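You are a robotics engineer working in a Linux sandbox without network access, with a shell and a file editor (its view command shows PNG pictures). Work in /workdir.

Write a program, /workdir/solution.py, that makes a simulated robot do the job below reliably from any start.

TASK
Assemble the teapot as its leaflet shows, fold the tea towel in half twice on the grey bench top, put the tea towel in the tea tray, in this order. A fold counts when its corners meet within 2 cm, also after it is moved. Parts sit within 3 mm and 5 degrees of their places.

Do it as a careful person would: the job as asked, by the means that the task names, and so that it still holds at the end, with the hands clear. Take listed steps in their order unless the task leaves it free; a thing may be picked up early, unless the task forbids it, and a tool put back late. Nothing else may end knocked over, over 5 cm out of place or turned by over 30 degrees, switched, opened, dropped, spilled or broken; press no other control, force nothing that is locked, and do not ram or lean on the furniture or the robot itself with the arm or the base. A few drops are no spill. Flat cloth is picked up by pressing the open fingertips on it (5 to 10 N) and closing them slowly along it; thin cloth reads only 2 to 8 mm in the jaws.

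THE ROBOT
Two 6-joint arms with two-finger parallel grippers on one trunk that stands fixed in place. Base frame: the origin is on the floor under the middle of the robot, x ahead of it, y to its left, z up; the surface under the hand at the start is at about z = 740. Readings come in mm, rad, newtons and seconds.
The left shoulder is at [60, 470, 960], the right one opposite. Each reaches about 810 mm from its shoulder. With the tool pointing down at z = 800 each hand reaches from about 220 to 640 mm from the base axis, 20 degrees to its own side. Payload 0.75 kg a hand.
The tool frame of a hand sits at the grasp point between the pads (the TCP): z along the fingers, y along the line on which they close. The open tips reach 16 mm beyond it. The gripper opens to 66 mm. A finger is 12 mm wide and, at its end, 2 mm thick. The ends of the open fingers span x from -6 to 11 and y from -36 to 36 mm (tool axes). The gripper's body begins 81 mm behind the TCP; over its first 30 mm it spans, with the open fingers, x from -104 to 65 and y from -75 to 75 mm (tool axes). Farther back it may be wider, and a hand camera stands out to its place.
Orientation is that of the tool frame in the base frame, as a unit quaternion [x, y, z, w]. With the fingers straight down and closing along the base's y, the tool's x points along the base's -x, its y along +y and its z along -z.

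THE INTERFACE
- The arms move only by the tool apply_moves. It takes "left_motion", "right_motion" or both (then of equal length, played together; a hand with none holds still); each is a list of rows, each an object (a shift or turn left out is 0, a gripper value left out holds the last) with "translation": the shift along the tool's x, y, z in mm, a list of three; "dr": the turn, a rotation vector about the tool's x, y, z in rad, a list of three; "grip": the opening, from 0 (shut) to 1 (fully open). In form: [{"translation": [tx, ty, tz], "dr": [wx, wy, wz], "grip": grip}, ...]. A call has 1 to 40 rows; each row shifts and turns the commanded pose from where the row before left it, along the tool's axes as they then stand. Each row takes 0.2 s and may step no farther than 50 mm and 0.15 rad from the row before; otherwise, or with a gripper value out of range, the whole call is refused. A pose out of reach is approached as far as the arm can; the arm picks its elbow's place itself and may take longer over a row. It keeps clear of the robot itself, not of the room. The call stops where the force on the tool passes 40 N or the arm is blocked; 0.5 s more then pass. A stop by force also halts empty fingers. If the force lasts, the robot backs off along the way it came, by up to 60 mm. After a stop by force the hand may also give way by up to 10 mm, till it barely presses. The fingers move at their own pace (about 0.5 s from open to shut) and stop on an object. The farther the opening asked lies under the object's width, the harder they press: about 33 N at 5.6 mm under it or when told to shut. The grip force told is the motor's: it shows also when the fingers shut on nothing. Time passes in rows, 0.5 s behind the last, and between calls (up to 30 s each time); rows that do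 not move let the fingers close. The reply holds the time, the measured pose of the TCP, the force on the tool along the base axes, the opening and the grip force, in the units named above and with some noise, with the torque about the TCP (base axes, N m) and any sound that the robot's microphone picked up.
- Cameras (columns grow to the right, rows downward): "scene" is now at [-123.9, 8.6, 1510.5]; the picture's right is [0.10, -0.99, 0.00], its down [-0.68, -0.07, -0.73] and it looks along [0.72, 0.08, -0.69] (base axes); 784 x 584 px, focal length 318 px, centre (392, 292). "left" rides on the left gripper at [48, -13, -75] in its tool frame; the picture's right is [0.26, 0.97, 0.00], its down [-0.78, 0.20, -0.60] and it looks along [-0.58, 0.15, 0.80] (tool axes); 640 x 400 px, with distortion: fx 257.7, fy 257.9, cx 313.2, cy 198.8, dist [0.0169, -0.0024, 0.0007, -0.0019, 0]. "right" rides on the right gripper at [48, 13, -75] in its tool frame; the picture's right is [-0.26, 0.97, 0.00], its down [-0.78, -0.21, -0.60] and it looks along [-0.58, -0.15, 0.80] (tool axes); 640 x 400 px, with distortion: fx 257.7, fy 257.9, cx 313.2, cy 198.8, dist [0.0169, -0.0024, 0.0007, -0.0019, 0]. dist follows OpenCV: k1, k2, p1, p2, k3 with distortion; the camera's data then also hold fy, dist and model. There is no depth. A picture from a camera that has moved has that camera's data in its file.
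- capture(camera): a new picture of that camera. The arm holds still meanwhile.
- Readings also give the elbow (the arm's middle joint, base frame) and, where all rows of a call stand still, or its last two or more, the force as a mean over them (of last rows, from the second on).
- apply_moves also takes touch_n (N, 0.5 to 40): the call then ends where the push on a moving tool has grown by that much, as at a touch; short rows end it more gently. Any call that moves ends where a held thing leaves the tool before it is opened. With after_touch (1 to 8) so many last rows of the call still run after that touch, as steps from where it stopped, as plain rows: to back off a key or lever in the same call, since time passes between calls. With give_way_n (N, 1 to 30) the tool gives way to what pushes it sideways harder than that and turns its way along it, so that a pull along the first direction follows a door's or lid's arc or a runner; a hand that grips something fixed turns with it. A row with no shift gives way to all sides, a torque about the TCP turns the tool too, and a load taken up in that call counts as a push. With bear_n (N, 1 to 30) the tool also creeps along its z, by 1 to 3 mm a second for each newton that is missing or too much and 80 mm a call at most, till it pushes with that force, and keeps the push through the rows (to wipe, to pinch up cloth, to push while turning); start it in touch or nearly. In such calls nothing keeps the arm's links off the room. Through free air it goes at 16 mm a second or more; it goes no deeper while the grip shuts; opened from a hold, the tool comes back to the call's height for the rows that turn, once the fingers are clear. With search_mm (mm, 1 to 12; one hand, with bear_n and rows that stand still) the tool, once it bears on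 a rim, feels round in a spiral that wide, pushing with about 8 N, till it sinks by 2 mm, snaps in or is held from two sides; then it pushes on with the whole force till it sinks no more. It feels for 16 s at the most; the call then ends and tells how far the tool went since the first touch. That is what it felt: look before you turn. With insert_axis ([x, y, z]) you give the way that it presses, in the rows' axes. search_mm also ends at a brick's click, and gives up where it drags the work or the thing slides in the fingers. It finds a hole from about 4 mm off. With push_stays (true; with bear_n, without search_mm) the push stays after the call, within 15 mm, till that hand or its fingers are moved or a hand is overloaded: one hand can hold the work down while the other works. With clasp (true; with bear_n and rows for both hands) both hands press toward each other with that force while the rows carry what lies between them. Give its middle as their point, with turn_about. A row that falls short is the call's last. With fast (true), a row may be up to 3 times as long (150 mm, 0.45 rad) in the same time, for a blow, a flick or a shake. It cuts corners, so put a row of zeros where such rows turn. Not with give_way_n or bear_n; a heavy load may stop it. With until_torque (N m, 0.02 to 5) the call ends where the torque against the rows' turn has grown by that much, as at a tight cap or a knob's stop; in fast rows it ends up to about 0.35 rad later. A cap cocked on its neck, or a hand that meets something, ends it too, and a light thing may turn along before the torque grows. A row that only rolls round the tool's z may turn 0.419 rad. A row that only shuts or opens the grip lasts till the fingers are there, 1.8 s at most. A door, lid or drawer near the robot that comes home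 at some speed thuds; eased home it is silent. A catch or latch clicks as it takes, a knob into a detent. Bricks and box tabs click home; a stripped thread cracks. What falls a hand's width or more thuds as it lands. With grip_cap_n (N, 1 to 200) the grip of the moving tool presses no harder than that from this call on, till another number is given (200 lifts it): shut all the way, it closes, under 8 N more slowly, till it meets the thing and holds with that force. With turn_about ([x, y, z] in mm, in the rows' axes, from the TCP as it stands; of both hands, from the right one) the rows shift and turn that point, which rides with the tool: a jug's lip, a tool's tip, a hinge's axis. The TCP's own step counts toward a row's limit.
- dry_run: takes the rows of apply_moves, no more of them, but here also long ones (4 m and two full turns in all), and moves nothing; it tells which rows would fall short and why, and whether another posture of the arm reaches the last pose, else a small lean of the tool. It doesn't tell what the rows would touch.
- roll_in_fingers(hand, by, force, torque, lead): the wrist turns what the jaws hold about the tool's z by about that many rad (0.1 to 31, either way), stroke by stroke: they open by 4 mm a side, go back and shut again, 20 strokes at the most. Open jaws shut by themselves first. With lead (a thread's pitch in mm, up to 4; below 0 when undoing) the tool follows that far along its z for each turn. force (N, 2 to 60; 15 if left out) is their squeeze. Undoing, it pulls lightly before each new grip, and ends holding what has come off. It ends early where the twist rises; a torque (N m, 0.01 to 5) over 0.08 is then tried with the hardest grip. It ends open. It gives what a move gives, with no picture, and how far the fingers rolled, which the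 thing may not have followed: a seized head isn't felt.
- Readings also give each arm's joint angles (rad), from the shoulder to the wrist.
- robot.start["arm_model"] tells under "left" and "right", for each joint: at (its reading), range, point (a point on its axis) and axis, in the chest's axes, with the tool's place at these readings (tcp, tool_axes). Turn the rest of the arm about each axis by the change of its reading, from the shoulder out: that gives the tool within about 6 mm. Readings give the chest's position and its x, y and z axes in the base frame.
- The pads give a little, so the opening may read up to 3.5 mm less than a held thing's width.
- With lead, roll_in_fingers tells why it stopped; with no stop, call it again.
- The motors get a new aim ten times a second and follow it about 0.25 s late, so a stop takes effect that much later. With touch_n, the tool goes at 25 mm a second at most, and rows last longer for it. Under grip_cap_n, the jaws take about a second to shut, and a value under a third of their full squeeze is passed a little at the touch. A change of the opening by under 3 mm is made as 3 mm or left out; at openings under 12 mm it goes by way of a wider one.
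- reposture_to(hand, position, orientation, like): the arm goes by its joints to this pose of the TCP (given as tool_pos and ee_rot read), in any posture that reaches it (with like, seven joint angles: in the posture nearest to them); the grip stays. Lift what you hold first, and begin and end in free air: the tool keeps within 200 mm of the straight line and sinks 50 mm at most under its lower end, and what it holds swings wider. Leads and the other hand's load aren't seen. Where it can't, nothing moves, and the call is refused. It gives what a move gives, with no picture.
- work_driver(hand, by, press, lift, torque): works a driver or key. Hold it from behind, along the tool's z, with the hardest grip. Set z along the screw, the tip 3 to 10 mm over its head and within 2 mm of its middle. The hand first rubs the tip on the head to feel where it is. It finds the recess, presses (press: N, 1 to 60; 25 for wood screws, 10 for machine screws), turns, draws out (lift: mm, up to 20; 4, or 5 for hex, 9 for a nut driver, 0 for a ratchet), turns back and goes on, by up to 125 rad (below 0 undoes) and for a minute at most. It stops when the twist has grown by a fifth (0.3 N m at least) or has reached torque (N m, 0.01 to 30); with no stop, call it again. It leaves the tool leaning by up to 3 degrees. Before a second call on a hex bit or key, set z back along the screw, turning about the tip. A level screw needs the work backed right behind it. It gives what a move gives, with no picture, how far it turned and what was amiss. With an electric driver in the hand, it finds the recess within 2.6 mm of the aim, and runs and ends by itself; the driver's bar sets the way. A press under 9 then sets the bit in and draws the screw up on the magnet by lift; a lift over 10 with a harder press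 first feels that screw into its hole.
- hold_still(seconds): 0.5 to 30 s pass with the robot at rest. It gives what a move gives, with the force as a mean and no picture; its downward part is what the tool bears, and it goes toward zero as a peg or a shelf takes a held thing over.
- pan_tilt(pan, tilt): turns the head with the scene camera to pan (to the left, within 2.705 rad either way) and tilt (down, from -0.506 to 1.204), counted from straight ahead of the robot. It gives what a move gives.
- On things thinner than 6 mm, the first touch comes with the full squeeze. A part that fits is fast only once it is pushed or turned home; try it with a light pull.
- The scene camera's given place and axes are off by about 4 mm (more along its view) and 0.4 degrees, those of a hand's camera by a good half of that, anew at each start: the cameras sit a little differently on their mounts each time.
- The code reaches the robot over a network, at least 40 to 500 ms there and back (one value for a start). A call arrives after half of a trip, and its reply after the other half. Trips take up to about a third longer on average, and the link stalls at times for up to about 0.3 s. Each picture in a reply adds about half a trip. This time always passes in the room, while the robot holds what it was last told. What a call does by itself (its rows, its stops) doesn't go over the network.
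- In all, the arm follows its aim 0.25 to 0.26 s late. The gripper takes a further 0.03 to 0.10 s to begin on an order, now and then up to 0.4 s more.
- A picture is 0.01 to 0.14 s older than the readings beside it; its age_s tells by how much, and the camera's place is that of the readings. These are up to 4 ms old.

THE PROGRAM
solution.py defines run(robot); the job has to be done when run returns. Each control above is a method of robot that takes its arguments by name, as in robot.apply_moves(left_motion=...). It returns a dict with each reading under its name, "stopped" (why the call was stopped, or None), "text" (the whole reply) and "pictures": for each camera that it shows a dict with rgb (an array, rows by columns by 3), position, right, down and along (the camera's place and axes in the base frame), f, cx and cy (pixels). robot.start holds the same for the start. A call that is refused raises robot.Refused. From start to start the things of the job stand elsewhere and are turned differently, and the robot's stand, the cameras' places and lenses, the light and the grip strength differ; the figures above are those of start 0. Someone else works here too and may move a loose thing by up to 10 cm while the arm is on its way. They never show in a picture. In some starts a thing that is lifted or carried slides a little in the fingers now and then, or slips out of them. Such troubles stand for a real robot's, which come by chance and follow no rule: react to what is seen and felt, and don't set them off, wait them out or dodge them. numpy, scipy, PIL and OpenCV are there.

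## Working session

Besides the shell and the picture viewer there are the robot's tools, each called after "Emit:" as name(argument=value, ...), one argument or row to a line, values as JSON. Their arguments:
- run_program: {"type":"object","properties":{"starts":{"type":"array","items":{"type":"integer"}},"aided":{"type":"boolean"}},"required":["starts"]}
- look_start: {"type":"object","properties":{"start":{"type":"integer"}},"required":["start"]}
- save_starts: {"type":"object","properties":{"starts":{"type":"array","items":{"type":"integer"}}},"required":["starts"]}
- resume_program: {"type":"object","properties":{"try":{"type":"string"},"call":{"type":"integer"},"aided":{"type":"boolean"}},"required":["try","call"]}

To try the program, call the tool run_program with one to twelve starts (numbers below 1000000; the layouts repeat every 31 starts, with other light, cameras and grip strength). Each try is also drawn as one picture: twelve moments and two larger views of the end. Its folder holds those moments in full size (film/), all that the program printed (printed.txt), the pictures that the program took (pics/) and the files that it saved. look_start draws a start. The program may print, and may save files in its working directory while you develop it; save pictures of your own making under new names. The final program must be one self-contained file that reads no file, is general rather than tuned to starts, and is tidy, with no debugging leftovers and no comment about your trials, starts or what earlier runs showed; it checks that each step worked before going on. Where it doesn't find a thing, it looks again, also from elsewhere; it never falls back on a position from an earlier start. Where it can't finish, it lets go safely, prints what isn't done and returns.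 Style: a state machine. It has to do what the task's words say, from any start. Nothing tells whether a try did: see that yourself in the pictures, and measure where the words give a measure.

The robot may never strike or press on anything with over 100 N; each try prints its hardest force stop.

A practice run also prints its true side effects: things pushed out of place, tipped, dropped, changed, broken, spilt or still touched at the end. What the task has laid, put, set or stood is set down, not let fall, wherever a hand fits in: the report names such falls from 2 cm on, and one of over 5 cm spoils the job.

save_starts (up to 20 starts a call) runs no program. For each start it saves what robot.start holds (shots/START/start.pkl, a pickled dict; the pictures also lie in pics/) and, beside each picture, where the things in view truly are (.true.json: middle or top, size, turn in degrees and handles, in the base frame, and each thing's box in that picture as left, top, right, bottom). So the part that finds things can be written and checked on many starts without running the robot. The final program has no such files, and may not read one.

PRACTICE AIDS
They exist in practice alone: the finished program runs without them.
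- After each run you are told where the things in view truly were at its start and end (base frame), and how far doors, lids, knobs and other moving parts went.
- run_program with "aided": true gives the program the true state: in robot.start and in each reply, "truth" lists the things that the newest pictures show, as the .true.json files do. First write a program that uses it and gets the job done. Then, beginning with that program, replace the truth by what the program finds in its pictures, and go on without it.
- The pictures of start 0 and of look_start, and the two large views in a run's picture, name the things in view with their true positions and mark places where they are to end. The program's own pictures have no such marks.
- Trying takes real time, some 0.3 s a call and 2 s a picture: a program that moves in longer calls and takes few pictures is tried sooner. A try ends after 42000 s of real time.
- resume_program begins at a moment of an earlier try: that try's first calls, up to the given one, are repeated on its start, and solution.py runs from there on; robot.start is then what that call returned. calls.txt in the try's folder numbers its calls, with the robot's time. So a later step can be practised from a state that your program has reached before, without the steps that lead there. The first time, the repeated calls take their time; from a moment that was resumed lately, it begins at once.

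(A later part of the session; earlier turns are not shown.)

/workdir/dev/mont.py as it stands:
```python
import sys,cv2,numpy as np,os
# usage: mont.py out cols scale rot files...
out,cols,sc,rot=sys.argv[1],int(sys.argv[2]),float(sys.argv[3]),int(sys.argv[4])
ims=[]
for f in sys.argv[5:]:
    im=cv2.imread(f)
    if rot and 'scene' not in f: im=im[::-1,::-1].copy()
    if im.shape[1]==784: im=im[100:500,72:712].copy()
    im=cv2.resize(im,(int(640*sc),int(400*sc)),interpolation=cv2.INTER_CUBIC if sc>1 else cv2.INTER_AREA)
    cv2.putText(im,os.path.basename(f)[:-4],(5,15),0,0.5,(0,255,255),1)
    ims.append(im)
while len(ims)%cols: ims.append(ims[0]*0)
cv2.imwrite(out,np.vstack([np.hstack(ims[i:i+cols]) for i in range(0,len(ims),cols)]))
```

```bash
cd /workdir && python - <<'E'
import cv2,numpy as np
r=[]
for n in ('514','536','552'):
    im=cv2.imread(f'runs/099_start1041/pics/{n}_scene.png')
    r.append(cv2.resize(im[190:350,420:640],None,fx=3,fy=3,interpolation=cv2.INTER_LANCZOS4))
cv2.imwrite('/tmp/a.png',np.hstack(r))
E
ls runs/099_start1041/film; cat dev/tray_t.py; cat dev/guard.py; cat dev/dbg.py; cat build.py
```

```text
00_0s.png
01_60s.png
02_119s.png
03_174s.png
04_272s.png
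05_425s.png
06_651s.png
07_821s.png
08_963s.png
09_1084s.png
10_1121s.png
11_1129s.png
import sys,re,pickle,numpy as np
np.set_printoptions(precision=1,suppress=True,linewidth=200)
A=[]
for d in sys.argv[1:]:
    f=open(d+'/views.pkl','rb')
    while True:
        try: r=pickle.load(f)
        except EOFError: break
    t=r['truth']['tray'];c=np.array(t.get('top',t.get('centre')));a=np.radians(t['yaw']+90);R=np.array([[np.cos(a),-np.sin(a)],[np.sin(a),np.cos(a)]])
    L=open(d+'/log.txt').read().split('\n');i=[k for k,l in enumerate(L) if 'STATE put_in_tray' in l]
    if not i: continue
    row=[]
    for tag in('lifted','towing','towed','loose'):
        l=[l for l in L[i[-1]:] if re.match(r'\[\d+ \d+\] '+tag+' TRUE',l)][0]
        k=(np.array(eval(re.search(r'TRUE (\[\[.*?\]\])',l)[1])).mean(0)-c)[:2]@R;p=(np.array(eval(re.findall(r'array\((\[.*?\])\)',l)[-1]))-c)[:2]@R
        row+=[*p,*k,np.degrees(np.arctan2(*(p-k)[::-1]))]
    A.append(row);print(d[5:],np.array(row).round().astype(int),'slid' if any('STATE slide' in l for l in L[i[-1]:]) else '',[l[12:] for l in L[i[-1]:] if 'home' in l][0].replace('np.float64','')[:0],[round(float(x)) for x in re.findall(r'\((\S+?)\)',[l for l in L[i[-1]:] if 'home' in l][0])])
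A=np.array(A);print(A.mean(0),A.std(0),sep='\n');print(t)
_follow=Rig.follow
def follow(self,paths,*a,**k):
    L,R=self.arms;n=len(next(iter(paths.values())));P={x:paths.get(x,[x.pose]*n) for x in self.arms}
    if len(self.bench.feet)==7 and self.bench.feet[LID][2]>800:
        g=[min(room(L,l,L.opening,hand_points(r,R.opening)),room(R,r,R.opening,hand_points(l,L.opening))) for l,r in zip(P[L],P[R]) if length(l[0]-r[0])<330]
        ob=self.bench.obstacles();o=min(room(x,p,x.opening,ob) for x in paths for p in paths[x])
        bad=[(x.side,i,x.inverse(p)/DEG) for x in paths for i,p in enumerate(paths[x]) if not x.reaches(p)]
        if g and min(g)<15 or o<10 or bad: dbg('   close',min(g+[99]),'obst',o,bad[-1:])
    r=_follow(self,paths,*a,**k)
    e={x.side:x.pose[0]-p[-1][0] for x,p in paths.items() if length(x.pose[0]-p[-1][0])>7 and p[-1][0][2]<1040}
    if e and not r: dbg('   off',e)
    return r
Rig.follow=follow
import pickle, time
np.set_printoptions(precision=1, suppress=True, linewidth=220)
_LOG = []
_ST = {"t": 0.0, "n": 0, "truth": {}, "dump": []}


def dbg(*a):
    line = f"[{_ST['n']} {_ST['t']:.0f}] " + " ".join(f"{x:.2f}" if isinstance(x, (float, np.floating)) else str(x) for x in a)
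    with open("log.txt", "a") as f:
        f.write(line + "\n")


def dbg_reply(r, rows, options):
    x = [l for l in r["text"].split("\n") if not l.startswith(("t:", "left_", "right_", "chest", "head")) and "joints allow" not in l and "as much as was asked" not in l]
    if x:
        dbg("TEXT", x)


def truth(name):
    return _ST["truth"].get(name)


def dbg_true(name):
    name = name if isinstance(name, str) else name.name.split()[-1]
    t = truth(name)
    if t is None:
        return ""
    if "own_corners" in t:
        c = np.array(t["own_corners"])
        d = lambda i, j: round(float(np.linalg.norm(c[i] - c[j])))
        return f"TRUE {c.astype(int).tolist()} top {t['top_z']} sides {length(np.array(t['corners']) - np.roll(t['corners'], 1, 0)).astype(int)} open {t['lies_open']} d01 {d(0,1)} d23 {d(2,3)} d03 {d(0,3)} d12 {d(1,2)} d02 {d(0,2)} d13 {d(1,3)} " + str({k: v for k, v in t.items() if k not in ('name', 'corners', 'own_corners', 'top_z', 'lies_open', 'centre')})
    return f"TRUE {t.get('centre', t.get('top'))} z {t.get('foot_top_z')} tilt {t.get('tilt')} yaw {t.get('yaw')}"


class Spy:
    def __init__(self, robot):
        self._r = robot
        self.start = robot.start
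        self.Refused = robot.Refused
        self._note(robot.start)

    def _note(self, r):
        if r.get("t") is not None:
            _ST["t"] = r["t"]
        for t in r.get("truth") or []:
            _ST["truth"][t["name"].split()[-1] if t["name"] != "tea tray" else "teatray"] = t

    def __getattr__(self, name):
        def call(**k):
            r = getattr(self._r, name)(**k)
            _ST["n"] += 1
            self._note(r)
            return r
        return call


def dbg_view(pic, arm):
    import sys
    with open("views.pkl", "ab") as f:
        pickle.dump(dict(n=_ST["n"], tag=sys._getframe(2).f_code.co_name, pic=pic, side=arm.side, q=arm.joints, w=arm.opening, offset=arm.offset, shoulder=arm.shoulder, stand=arm.stand, mount=arm.mount, truth=dict(_ST["truth"])), f)
    return View(pic, arm)


def dbg_state(w):
    b = w.bench
    s = dict(arms=[dict(vars(a)) for a in w.arms], scene=w.scene_error, feet={p.name: f for p, f in b.feet.items()}, rest={k: v for k, v in vars(b).items() if k not in ("feet", "fallen")})
    pickle.dump(s, open(f"state{_ST['n']}.pkl", "wb"))


def dbg_restore(w):
    import base64
    S = pickle.loads(base64.b64decode(STATES))
    s = min(S, key=lambda s: sum(length(a.joints - d["joints"]) for a, d in zip(w.arms, s["arms"])) + abs(s.get("t", _ST["t"]) - _ST["t"]) / 100)
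    for a, d in zip(w.arms, s["arms"]):
        vars(a).update({k: d[k] for k in ("offset", "shoulder", "stand", "mount", "slack") if k in d})
    if "scene" in s:
        w.scene_error = s["scene"]
        w.bench.feet = {p: s["feet"][p.name] for p in PARTS}
        vars(w.bench).update(s["rest"])
    return s


def dbg_job(j, state):
    w = j.worker; b = w.bench
    if state.__name__ in ("survey", "check_part", "hand_over", "seat_part", "pick_part", "next_part"): return
    s = dict(arms=[dict(vars(a)) for a in w.arms], scene=w.scene_error, feet={p.name: f for p, f in b.feet.items()}, rest={k: v for k, v in vars(b).items() if k not in ("feet", "fallen")},
             state=state.__name__, built=len(j.assembly.built), towel=j.towel and tuple(j.towel), goal=j.goal and tuple(j.goal), to_do=j.to_do, t=_ST["t"])
    pickle.dump(s, open(f"state{_ST['n']}.pkl", "wb"))


def dbg_run(robot):
    j = Job(Spy(robot))
    if robot.start["t"] > 5:
        s = dbg_restore(j.worker); j.assembly.built = PARTS[:s.get("built", 7)]; j.to_do = s.get("to_do", j.to_do[1:])
        j.towel, j.goal = [s.get(k) and Cloth(*s[k]) for k in ("towel", "goal")]
        j.on_failure = j.let_go_of_towel if len(j.assembly.built) == 7 else j.look_for_parts
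        j.survey = getattr(j, globals().get("BEGIN") or s.get("state", "look_at_towel"))
    if globals().get("END"):
        r = j.reached
        def reached(n):
            r(n)
            if n <= END: raise KeyboardInterrupt
        j.reached = reached
    try:
        j.run()
    except KeyboardInterrupt:
        pass


def dbg_corner(merit, best, cloth, along, across):
    t = truth("towel"); k = best.corner(along, across); near = ""
    if t:
        c = np.array(t["own_corners"]); near = ((c - k) @ rot_z(best.angle))[length(c - k) < 45].round(1).tolist()
    dbg("corner", along, across, merit, k, "moved", (k - cloth.corner(along, across))[:2], (best.angle - cloth.angle) / DEG, "true-seen", near)


def dbg_snap(w, cams, name):
    from PIL import Image
    for cam in cams.split():
        im = w.picture(cam)["rgb"]
        Image.fromarray(im if cam == "scene" else im[::-1, ::-1]).save(f"s{_ST['n']:03d}_{cam}_{name}.png")
    dbg(name, dbg_true("towel"), [(tips_of(a.pose), a.opening) for a in w.arms if a.pose[0][2] < 1020])


def dbg_variant(n):
    import os, re
    m = re.search(r"start(\d+)", os.getcwd())
    k = int(m[1]) if m else int.from_bytes(os.urandom(1))
    if m: dbg("VARIANT", k % n, os.getcwd())
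    return k % n
import sys,glob
# build.py final | dev [main file]
mode=sys.argv[1];out=[]
files=sorted(glob.glob('src/*.py'))
for f in files:
    s=open(f).read()
    if mode=='final': s=''.join(l for l in s.splitlines(True) if '#DBG' not in l)
    out.append(s.rstrip('\n')+'\n')
    if mode!='final' and f.endswith('00_head.py'): out.append(open('dev/dbg.py').read())
if len(sys.argv)>3:
    import pickle,base64
    out.append('STATES=%r\n'%base64.b64encode(pickle.dumps([pickle.load(open(f,'rb')) for f in sys.argv[3:]])))
if len(sys.argv)>2: out.append(open(sys.argv[2]).read())
open('dev/sol.py' if mode=='lib' else 'solution.py','w').write('\n\n'.join(out))
```

View /tmp/a.png

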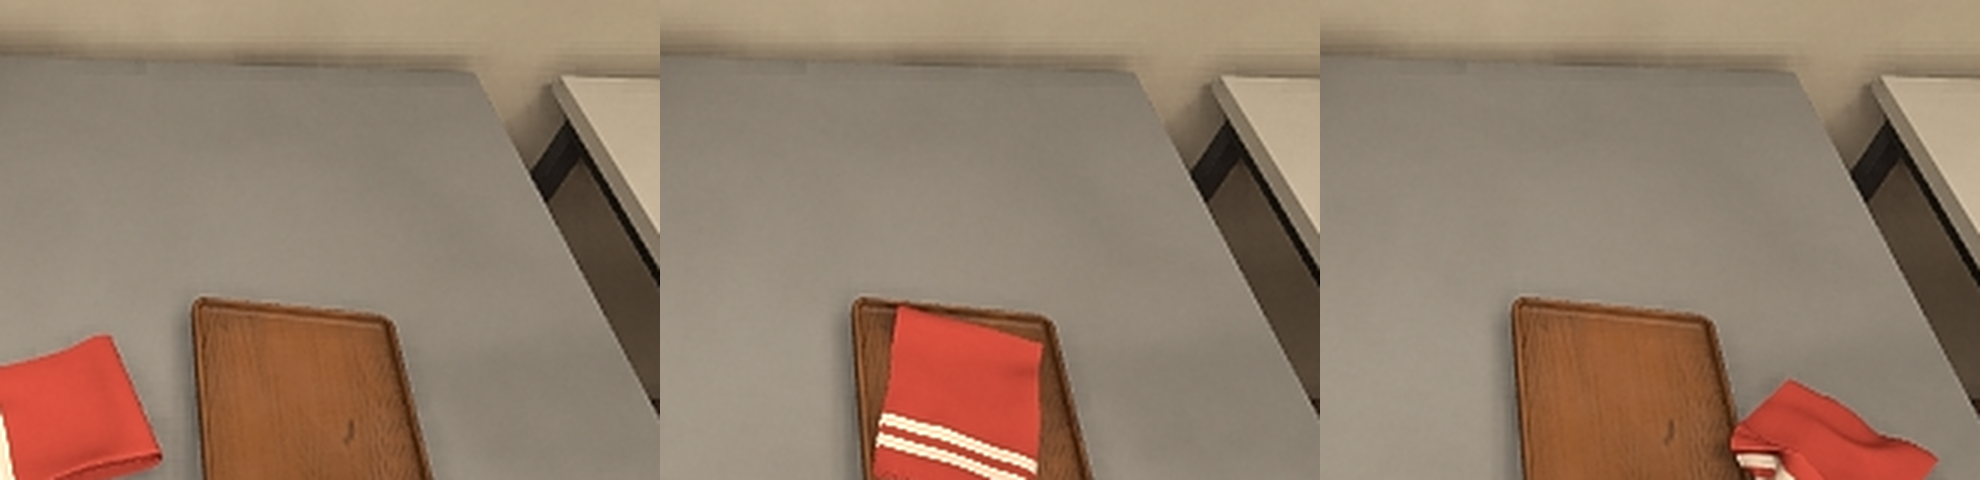

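View /workdir/runs/099_start1042/film.png

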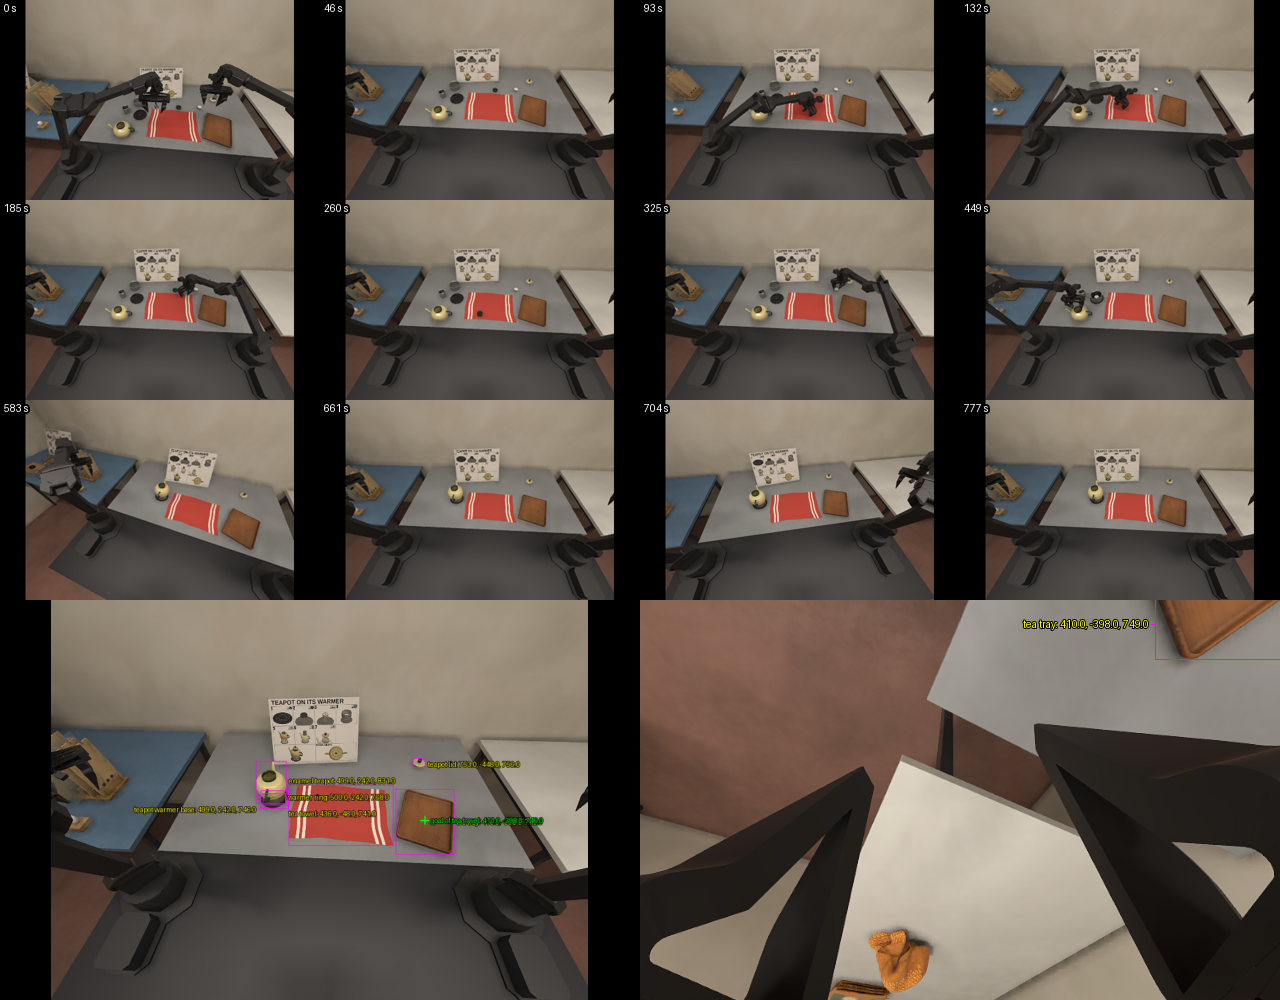

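```bash
cd /workdir && ls runs/099_start1042/pics | grep png | tr '\n' ' '; cat runs/099_start1042/printed.txt; grep -n "pan_tilt" runs/099_start1042/calls.txt
```

```text
000_left.png 000_right.png 000_scene.png 005_scene.png 008_left.png 010_left.png 013_left.png 015_left.png 018_left.png 020_left.png 024_right.png 027_right.png 029_right.png 032_right.png 034_right.png 037_right.png 134_right.png 147_right.png 149_right.png 160_left.png 175_left.png 178_left.png 180_left.png 190_left.png 194_right.png 205_right.png 208_right.png 218_left.png 226_left.png 228_left.png 231_left.png 238_left.png 241_left.png 255_left.png 257_left.png 259_left.png 268_left.png 271_left.png 282_left.png 284_left.png 286_left.png 294_left.png 297_left.png 307_left.png 311_scene.png 314_left.png 316_left.png 319_left.png 322_left.png 325_scene.png 328_left.png 330_left.png 333_left.png 335_left.png 339_scene.png 342_left.png 344_left.png 347_left.png 349_left.png 353_scene.png 356_left.png 358_left.png 361_left.png 363_left.png 367_scene.png 370_left.png 372_left.png 375_left.png 377_left.png 381_scene.png 384_left.png 386_left.png 389_left.png 391_left.png 395_scene.png 398_left.png 400_left.png 403_left.png 405_left.png seat_part: stopped in row 6 (left hand): the held thing left the tool; the commanded pose is now the measured one
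look_for_parts: the strainer is not to be seen
look_for_parts: the strainer is not to be seen
look_for_parts: the strainer is not to be seen
look_for_parts: the strainer is not to be seen
look_for_parts: the strainer is not to be seen
look_for_parts: the strainer is not to be seen
look_for_parts: the strainer is not to be seen
Not done: assemble the teapot; fold the tea towel; fold it again; put it in the tea tray
3:3 8.6 s pan_tilt
269:269 509.8 s pan_tilt
282:282 548.6 s pan_tilt
295:295 587.7 s pan_tilt
308:308 627.0 s pan_tilt
321:321 665.7 s pan_tilt
334:334 704.4 s pan_tilt
347:347 742.7 s pan_tilt
```

```bash
cd /workdir && sed -n 255,272p runs/099_start1042/calls.txt; cat > solution.py <<'E'
import numpy as np
def run(robot):
    print(robot.start["text"][:1500])
    for k in range(14):
        r=robot.capture(camera="scene")
        print(r["t"],[(t["name"],t.get("centre"),t.get("tilt")) for t in r.get("truth",[]) if "strainer" in t["name"]])
E
```

```text
255 484.7 s apply_moves
256 487.1 s apply_moves
257 487.1 s capture
258 488.3 s apply_moves
259 490.3 s apply_moves
260 492.1 s apply_moves
261 493.5 s apply_moves
262 494.9 s apply_moves
263 497.1 s apply_moves
264 499.1 s apply_moves
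265 500.8 s apply_moves
266 500.9 s capture
267 503.5 s apply_moves
268 508.7 s apply_moves
269 509.8 s pan_tilt
270 509.9 s capture
271 513.0 s apply_moves
272 516.9 s apply_moves
```

Emit:
resume_program(
  try="099_start1042",
  call=267,
  aided=true,
)

```text
start 1042: the program crashed; ended at 504 s after 1 calls; force stops 0; side effects: tt strainer on the floor; picture: runs/100_start1042/film.png
truly, at the start (base frame, mm): teapot warmer base middle [499.0, 242.0, 746.0], turned -80.0 degrees; candle dish middle [614.0, -101.0, 746.0], turned -106.0 degrees; tealight middle [628.0, -295.0, 748.0], turned -111.0 degrees; warmer ring middle [637.0, 284.0, 762.0], turned 87.0 degrees; enamel teapot middle [319.0, 336.0, 786.0], turned -93.0 degrees; tea strainer middle [518.0, 369.0, 773.0], turned 123.0 degrees; teapot lid middle [753.0, -448.0, 756.0], turned 83.0 degrees; tea towel middle [435.0, -49.0, 741.0], its own corners [[286.0, -254.0, 742.0], [568.0, -256.0, 741.0], [577.0, 147.0, 741.0], [295.0, 149.0, 744.0]], 100% lying open; grey bench top top [600.0, -50.0, 740.0], turned -90.0 degrees; tray top [410.0, -398.0, 746.0], turned -109.0 degrees; tea tray middle [410.0, -398.0, 749.0], turned -109.0 degrees
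truly, at the end (base frame, mm): teapot warmer base middle [499.0, 242.0, 746.0], turned -80.0 degrees; warmer ring middle [500.0, 242.0, 768.0], turned 36.0 degrees; enamel teapot middle [499.0, 242.0, 831.0], turned -179.0 degrees; tea strainer middle [338.0, 449.0, 767.0], turned 129.0 degrees; teapot lid middle [753.0, -448.0, 756.0], turned 83.0 degrees; tea towel middle [436.0, -48.0, 741.0], its own corners [[286.0, -249.0, 742.0], [566.0, -256.0, 741.0], [579.0, 147.0, 741.0], [298.0, 150.0, 743.0]], 100% lying open; grey bench top top [600.0, -50.0, 740.0], turned -90.0 degrees; tray top [410.0, -398.0, 746.0], turned -109.0 degrees; teapot leaflet middle [827.0, 79.0, 873.0], turned -84.0 degrees; tea tray middle [410.0, -398.0, 749.0], turned -109.0 degrees
t: 503.5
left_tool_pos: [507.4, 343.1, 899.8]
left_ee_rot: [0.539, 0.842, -0.006, 0.009]
left_ft_force: [0.2, 0.1, -1.2]
left_moment: [-0.01, -0.09, -0.03]
left_gripper_width: 27.8
left_grip_force: 0.1
left_joint angles: [0.269, 0.442, 0.0, 1.492, 0.017, 1.196, -0.876]
left_elbow: [234.9, 421.9, 1206.1]
right_tool_pos: [225.4, -661.6, 1051.2]
right_ee_rot: [0.39, 0.921, -0.007, -0.003]
right_ft_force: [-0.7, 1.9, -1.1]
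right_moment: [0.07, 0.1, 0.01]
right_gripper_width: 65.9
right_grip_force: 0.1
right_joint angles: [-0.848, -0.349, 0.0, 1.958, -0.014, 1.534, -0.047]
right_elbow: [28.9, -435.2, 1262.0]
left joints allow a turn about the tool's z of: [2.094, -3.84]
chest position: [-0.0, -0.0, 959.9]
chest axes: [[1.0, 0.0, 0.0], [0.0, 1.0, 0.0], [0.0, 0.0, 1.0]]
head pan, tilt: [0.051, 0.881]
stopped in row 6 (left hand): the held thing left the tool; the commanded pose is now the measured one
Traceback (most recent call last):
  File "solution.py", line 6, in run
    print(r["t"],[(t["name"],t.get("centre"),t.get("tilt")) for t in r.get("truth",[]) if "strainer" in t["name"]])
          ~^^^^^
KeyError: 't'
```

```bash
cd /workdir && cat > /tmp/lift.py <<'E'
import numpy as np
CAP=20
def show(tag,r):
    print(tag,r["text"].split("\n")[0],r["left_tool_pos"],r["left_gripper_width"],r["left_grip_force"],r["stopped"])
def run(robot):
    show("start",robot.start)
    show("grip",robot.apply_moves(left_motion=[{"grip":g/66} for g in (63.3,60.7,58,0)]+[{}],grip_cap_n=CAP))
    show("lift",robot.apply_moves(left_motion=[{"translation":[0,0,-5.5]}]*4+[{},{}]))
    robot.capture(camera="left")
    show("carry",robot.apply_moves(left_motion=[{"translation":[0,0,-3]}]+[{"translation":[0,0,-26]}]*6+[{},{}]))
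E
cp /tmp/lift.py solution.py
```

```text
(no output)
```

Emit:
resume_program(
  try="099_start1042",
  call=263,
)

```text
start 1042: the program ran to its end; ended at 503 s after 4 calls; force stops 0; side effects: none; picture: runs/101_start1042/film.png
truly, at the start (base frame, mm): teapot warmer base middle [499.0, 242.0, 746.0], turned -80.0 degrees; candle dish middle [614.0, -101.0, 746.0], turned -106.0 degrees; tealight middle [628.0, -295.0, 748.0], turned -111.0 degrees; warmer ring middle [637.0, 284.0, 762.0], turned 87.0 degrees; enamel teapot middle [319.0, 336.0, 786.0], turned -93.0 degrees; tea strainer middle [518.0, 369.0, 773.0], turned 123.0 degrees; teapot lid middle [753.0, -448.0, 756.0], turned 83.0 degrees; tea towel middle [435.0, -49.0, 741.0], its own corners [[286.0, -254.0, 742.0], [568.0, -256.0, 741.0], [577.0, 147.0, 741.0], [295.0, 149.0, 744.0]], 100% lying open; grey bench top top [600.0, -50.0, 740.0], turned -90.0 degrees; tray top [410.0, -398.0, 746.0], turned -109.0 degrees; tea tray middle [410.0, -398.0, 749.0], turned -109.0 degrees
truly, at the end (base frame, mm): teapot warmer base middle [499.0, 242.0, 746.0], turned -80.0 degrees; warmer ring middle [500.0, 242.0, 768.0], turned 36.0 degrees; enamel teapot middle [499.0, 242.0, 831.0], turned -179.0 degrees; tea strainer middle [491.0, 361.0, 767.0], turned 114.0 degrees; teapot lid middle [753.0, -448.0, 756.0], turned 83.0 degrees; tea towel middle [436.0, -48.0, 741.0], its own corners [[286.0, -249.0, 742.0], [566.0, -256.0, 741.0], [579.0, 147.0, 741.0], [298.0, 150.0, 743.0]], 100% lying open; grey bench top top [600.0, -50.0, 740.0], turned -90.0 degrees; tray top [410.0, -398.0, 746.0], turned -109.0 degrees; teapot leaflet middle [827.0, 79.0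, 873.0], turned -84.0 degrees; tea tray middle [410.0, -398.0, 749.0], turned -109.0 degrees
start t: 497.1 [517.4, 366.1, 809.4] 65.6 0.1 None
grip t: 499.1 [518.2, 366.6, 809.4] 56.6 18.9 None
lift t: 500.8 [512.1, 368.7, 814.5] 56.5 18.6 None
carry t: 502.7 [512.8, 370.3, 932.0] 34.1 0.0 stopped in row 6 (left hand): the held thing left the tool; the commanded pose is now the measured one
```

```bash
cd /workdir && sed 's/CAP=20/CAP=200/' /tmp/lift.py > solution.py
```

```text
(no output)
```

Emit:
resume_program(
  try="099_start1042",
  call=263,
)

```text
start 1042: the program ran to its end; ended at 503 s after 4 calls; force stops 0; side effects: tt strainer is still touched; picture: runs/102_start1042/film.png
truly, at the start (base frame, mm): teapot warmer base middle [499.0, 242.0, 746.0], turned -80.0 degrees; candle dish middle [614.0, -101.0, 746.0], turned -106.0 degrees; tealight middle [628.0, -295.0, 748.0], turned -111.0 degrees; warmer ring middle [637.0, 284.0, 762.0], turned 87.0 degrees; enamel teapot middle [319.0, 336.0, 786.0], turned -93.0 degrees; tea strainer middle [518.0, 369.0, 773.0], turned 123.0 degrees; teapot lid middle [753.0, -448.0, 756.0], turned 83.0 degrees; tea towel middle [435.0, -49.0, 741.0], its own corners [[286.0, -254.0, 742.0], [568.0, -256.0, 741.0], [577.0, 147.0, 741.0], [295.0, 149.0, 744.0]], 100% lying open; grey bench top top [600.0, -50.0, 740.0], turned -90.0 degrees; tray top [410.0, -398.0, 746.0], turned -109.0 degrees; tea tray middle [410.0, -398.0, 749.0], turned -109.0 degrees
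truly, at the end (base frame, mm): teapot warmer base middle [499.0, 242.0, 746.0], turned -80.0 degrees; warmer ring middle [500.0, 242.0, 768.0], turned 36.0 degrees; enamel teapot middle [499.0, 242.0, 831.0], turned -179.0 degrees; tea strainer middle [512.0, 373.0, 937.0], turned 120.0 degrees; teapot lid middle [753.0, -448.0, 756.0], turned 83.0 degrees; tea towel middle [436.0, -48.0, 741.0], its own corners [[286.0, -249.0, 742.0], [566.0, -256.0, 741.0], [579.0, 147.0, 741.0], [298.0, 150.0, 743.0]], 100% lying open; grey bench top top [600.0, -50.0, 740.0], turned -90.0 degrees; tray top [410.0, -398.0, 746.0], turned -109.0 degrees; tea tray middle [410.0, -398.0, 749.0], turned -109.0 degrees; teapot leaflet middle [827.0, 79.0, 873.0], turned -84.0 degrees
start t: 497.1 [517.4, 366.1, 809.4] 65.6 0.1 None
grip t: 499.1 [518.7, 366.7, 809.4] 56.3 33.1 None
lift t: 500.8 [512.1, 368.3, 814.6] 56.3 32.9 None
carry t: 503.4 [514.0, 370.0, 975.7] 56.0 32.0 None
```

```bash
cd /workdir && grep -h "STRAINER: Fit\|LID: Fit\|DISH: Fit\|TEALIGHT: Fit\|RING: Fit" dev/src_0*/60_grasp.py | sort | uniq -c; grep -l "left the tool\|not in the fingers" runs/*/printed.txt | wc -l; for f in $(grep -l "left the tool\|not in the fingers" runs/*/printed.txt); do d=$(dirname $f); echo "$d: $(grep "left the tool\|not in the fingers" $f | sed 's/; the commanded.*//; s/: the held thing left the tool//' | tr '\n' '|' | cut -c1-160)"; done | tail -60
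```

```text
      9         LID: Fit(16.0, 0, 17.4, 40, 20, 141.0, 8, STRAINER)}
      9         RING: Fit(27.0, 47.3, 3.4, 26, 25, 6.0, 7, BASE),
      9         STRAINER: Fit(53.0, 0, 58.0, 66, 20, 82.0, 55, TEAPOT),
      9         TEALIGHT: Fit(4.0, 0, 38.0, 54, 20, 10.0, 9, DISH),
      9 FITS = {DISH: Fit(2.0, 0, 48.0, 64, 25, 6.0, 5, BASE),
63
runs/050_start37: pick_part: the teapot is not in the fingers|
runs/050_start58: pick_part: stopped in row 4 (left hand)|
runs/051_start42: put_in_tray: the tea towel is not in the fingers|
runs/055_start33: seat_part: stopped in row 7 (left hand)|
runs/055_start39: put_in_tray: the tea towel is not in the fingers|put_in_tray: the tea towel is not in the fingers|
runs/055_start40: pick_part: stopped in row 6 (left hand)|hand_over: stopped in row 6 (right hand)|
runs/057_start48: pick_part: the candle dish is not in the fingers|seat_part: stopped in row 6 (left hand)|
runs/057_start50: pick_part: stopped in row 6 (left hand)|seat_part: stopped in row 5 (left hand)|
runs/057_start51: hand_over: stopped in row 6 (right hand)|
runs/057_start60: hand_over: stopped in row 6 (right hand)|
runs/058_start62: pick_part: stopped in row 3 (left hand)|
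runs/058_start66: pick_part: the tealight is not in the fingers|
runs/058_start68: seat_part: stopped in row 6 (left hand)|
runs/058_start69: seat_part: stopped in row 7 (left hand)|seat_part: stopped in row 6 (left hand)|
runs/058_start82: hand_over: stopped in row 4 (right hand)|
runs/058_start90: hand_over: stopped in row 5 (right hand)|
runs/059_start101: put_in_tray: stopped in row 5 (right hand)|put_in_tray: the tea towel is not in the fingers|put_in_tray: the tea towel is not in the fingers|put_in_tray: the te
runs/059_start102: seat_part: stopped in row 9 (left hand)|seat_part: stopped in row 8 (left hand)|
runs/059_start103: seat_part: stopped in row 11 (left hand)|
runs/059_start104: seat_part: stopped in row 7 (left hand)|
runs/059_start98: hand_over: stopped in row 9 (right hand)|put_in_tray: the tea towel is not in the fingers|
runs/060_start108: pick_part: the strainer is not in the fingers|
runs/060_start109: hand_over: stopped in row 17 (right hand)|
runs/061_start106: pick_part: the candle dish is not in the fingers|seat_part: stopped in row 9 (left hand)|
runs/061_start114: pick_part: the strainer is not in the fingers|
runs/062_start117: seat_part: stopped in row 6 (left hand)|
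runs/062_start121: hand_over: stopped in row 9 (right hand)|
runs/063_start200: seat_part: stopped in row 11 (left hand)|
runs/063_start201: seat_part: stopped in row 8 (left hand)|
runs/065_start129: fold_once: the tea towel is not in the fingers|
runs/068_start236: seat_part: stopped in row 11 (left hand)|pick_part: the strainer is not in the fingers|
runs/068_start237: seat_part: stopped in row 11 (left hand)|
runs/070_start233: put_in_tray: stopped in row 6 (right hand)|
runs/076_start221: pick_part: stopped in row 6 (left hand)|
runs/076_start267: seat_part: stopped in row 7 (left hand)|pick_part: stopped in row 6 (right hand)|
runs/077_start285: seat_part: stopped in row 9 (left hand)|
runs/077_start289: seat_part: stopped in row 11 (left hand)|seat_part: stopped in row 7 (left hand)|
runs/078_start298: hand_over: stopped in row 7 (right hand)|
runs/078_start302: seat_part: stopped in row 11 (left hand)|pick_part: the lid is not in the fingers|
runs/079_start306: pick_part: stopped in row 6 (left hand)|hand_over: stopped in row 8 (right hand)|
runs/079_start308: seat_part: stopped in row 8 (left hand)|
runs/080_start1001: hand_over: stopped in row 8 (right hand)|pick_part: stopped in row 6 (left hand)|
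runs/080_start1006: pick_part: stopped in row 6 (left hand)|
runs/080_start1007: hand_over: stopped in row 7 (right hand)|
runs/080_start1008: seat_part: stopped in row 7 (left hand)|
runs/088_start1012: hand_over: stopped in row 13 (right hand)|pick_part: stopped in row 6 (left hand)|
runs/095_start1008: pick_part: the teapot is not in the fingers|
runs/095_start1015: seat_part: stopped in row 9 (left hand)|pick_part: the strainer is not in the fingers|
runs/095_start330: fold_once: the tea towel is not in the fingers|
runs/095_start333: pick_part: stopped in row 6 (left hand)|
runs/097_start1027: hand_over: stopped in row 9 (right hand)|
runs/097_start1030: seat_part: stopped in row 8 (left hand)|
runs/098_start1027: seat_part: stopped in row 13 (left hand)|
runs/099_start1038: pick_part: stopped in row 6 (left hand)|
runs/099_start1040: pick_part: stopped in row 6 (left hand)|
runs/099_start1041: seat_part: stopped in row 9 (left hand)|
runs/099_start1042: seat_part: stopped in row 6 (left hand)|
runs/099_start1047: pick_part: the teapot is not in the fingers|
runs/100_start1042: stopped in row 6 (left hand)|
runs/101_start1042: carry t: 502.7 [512.8, 370.3, 932.0] 34.1 0.0 stopped in row 6 (left hand)|
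```

```bash
cd /workdir && cat > solution.py <<'E'
import numpy as np
def show(tag,r):
    print(tag,r["text"].split("\n")[0],r["right_tool_pos"],r["right_ee_rot"],r["right_ft_force"],r["right_gripper_width"],r["right_joint angles"],r["stopped"])
def run(robot):
    show("start",robot.start)
    robot.capture(camera="right");robot.capture(camera="scene")
    show("lift",robot.apply_moves(right_motion=[{"translation":[0,0,-12]}]*5+[{},{}]))
    robot.capture(camera="right");robot.capture(camera="scene")
E
```

```text
(no output)
```

Emit:
resume_program(
  try="099_start1041",
  call=499,
  aided=true,
)

```text
start 1041: the program ran to its end; ended at 1106 s after 5 calls; force stops 1, the hardest at 65 N; side effects: tt towel is still touched; picture: runs/103_start1041/film.png
truly, at the start (base frame, mm): teapot warmer base middle [506.0, 309.0, 746.0], turned 39.0 degrees; candle dish middle [389.0, -526.0, 746.0], turned 17.0 degrees; tealight middle [650.0, -307.0, 748.0], turned 134.0 degrees; warmer ring middle [496.0, 531.0, 762.0], turned -19.0 degrees; enamel teapot middle [316.0, 357.0, 786.0], turned -101.0 degrees; tea strainer middle [355.0, 525.0, 773.0], turned 101.0 degrees; teapot lid middle [723.0, -214.0, 756.0], turned 25.0 degrees; tea towel middle [351.0, 12.0, 741.0], its own corners [[204.0, -194.0, 741.0], [486.0, -194.0, 741.0], [491.0, 208.0, 741.0], [210.0, 209.0, 744.0]], 100% lying open; grey bench top top [550.0, 0.0, 740.0], turned -90.0 degrees; tray top [369.0, -339.0, 746.0], turned -94.0 degrees; tea tray middle [369.0, -339.0, 749.0], turned -94.0 degrees
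truly, at the end (base frame, mm): teapot warmer base middle [506.0, 309.0, 746.0], turned 39.0 degrees; warmer ring middle [506.0, 310.0, 768.0], turned -52.0 degrees; enamel teapot middle [508.0, 311.0, 831.0], turned 179.0 degrees; tea strainer middle [508.0, 311.0, 855.0], turned -171.0 degrees; teapot lid middle [508.0, 312.0, 897.0], turned 156.0 degrees; tea towel middle [378.0, -339.0, 769.0], its own corners [[312.0, -263.0, 749.0], [306.0, -248.0, 747.0], [325.0, -263.0, 752.0], [318.0, -261.0, 749.0]], 23% lying open; grey bench top top [550.0, 0.0, 740.0], turned -90.0 degrees; tea tray middle [369.0, -339.0, 749.0], turned -94.0 degrees
start t: 1103.2 [380.6, -336.6, 766.4] [-0.124, 0.992, 0.014, -0.001] [0.3, -0.2, 1.0] 55.5 [0.377, 0.408, 0.0, 2.121, 0.049, 0.607, 0.089] stopped in row 3 (right hand): the force on the tool passed its limit at 65 N (the readings are from after the stop); the commanded pose is now the measured one
lift t: 1105.7 [375.2, -340.8, 816.4] [-0.123, 0.992, 0.011, -0.015] [0.3, -0.4, -3.2] 55.5 [0.372, 0.272, 0.0, 2.107, 0.042, 0.785, 0.094] None
```

Emit:
resume_program(
  try="099_start1041",
  call=498,
  aided=true,
)

```text
start 1041: the program ran to its end; ended at 1104 s after 5 calls; force stops 1, the hardest at 114 N; side effects: tt towel is still touched; picture: runs/104_start1041/film.png
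truly, at the start (base frame, mm): teapot warmer base middle [506.0, 309.0, 746.0], turned 39.0 degrees; candle dish middle [389.0, -526.0, 746.0], turned 17.0 degrees; tealight middle [650.0, -307.0, 748.0], turned 134.0 degrees; warmer ring middle [496.0, 531.0, 762.0], turned -19.0 degrees; enamel teapot middle [316.0, 357.0, 786.0], turned -101.0 degrees; tea strainer middle [355.0, 525.0, 773.0], turned 101.0 degrees; teapot lid middle [723.0, -214.0, 756.0], turned 25.0 degrees; tea towel middle [351.0, 12.0, 741.0], its own corners [[204.0, -194.0, 741.0], [486.0, -194.0, 741.0], [491.0, 208.0, 741.0], [210.0, 209.0, 744.0]], 100% lying open; grey bench top top [550.0, 0.0, 740.0], turned -90.0 degrees; tray top [369.0, -339.0, 746.0], turned -94.0 degrees; tea tray middle [369.0, -339.0, 749.0], turned -94.0 degrees
truly, at the end (base frame, mm): teapot warmer base middle [506.0, 309.0, 746.0], turned 39.0 degrees; warmer ring middle [506.0, 310.0, 768.0], turned -52.0 degrees; enamel teapot middle [508.0, 311.0, 831.0], turned 179.0 degrees; tea strainer middle [508.0, 311.0, 855.0], turned -171.0 degrees; teapot lid middle [508.0, 312.0, 897.0], turned 156.0 degrees; tea towel middle [380.0, -332.0, 750.0], its own corners [[298.0, -247.0, 748.0], [306.0, -244.0, 747.0], [306.0, -245.0, 751.0], [304.0, -244.0, 749.0]], 27% lying open; grey bench top top [550.0, 0.0, 740.0], turned -90.0 degrees; tray top [369.0, -339.0, 746.0], turned -94.0 degrees; tea tray middle [369.0, -339.0, 749.0], turned -94.0 degrees
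start t: 1101.9 [378.7, -337.8, 762.9] [-0.119, 0.993, 0.014, -0.008] [-2.0, -2.0, 11.3] 55.5 [0.375, 0.421, 0.0, 2.119, 0.054, 0.613, 0.091] None
lift t: 1103.5 [379.7, -336.7, 766.1] [-0.119, 0.993, 0.015, -0.004] [-0.6, 0.4, 4.1] 55.5 [0.377, 0.41, 0.0, 2.119, 0.056, 0.616, 0.091] stopped in row 2 (right hand): the force on the tool passed its limit at 114 N (the readings are from after the stop); the commanded pose is now the measured one
```

```bash
cd /workdir && ls runs/104_start1041/pics runs/103_start1041/pics | tr '\n' ' '; python dev/mont.py /tmp/a.png 2 1 1 $(ls runs/104_start1041/pics/*right.png | tail -2) $(ls runs/103_start1041/pics/*right.png | tail -2)
```

```text
runs/103_start1041/pics: 555_right.json 555_right.png 556_scene.json 556_scene.png 558_right.json 558_right.png 559_scene.json 559_scene.png  runs/104_start1041/pics: 554_right.json 554_right.png 555_scene.json 555_scene.png 557_right.json 557_right.png 558_scene.json 558_scene.png 
```

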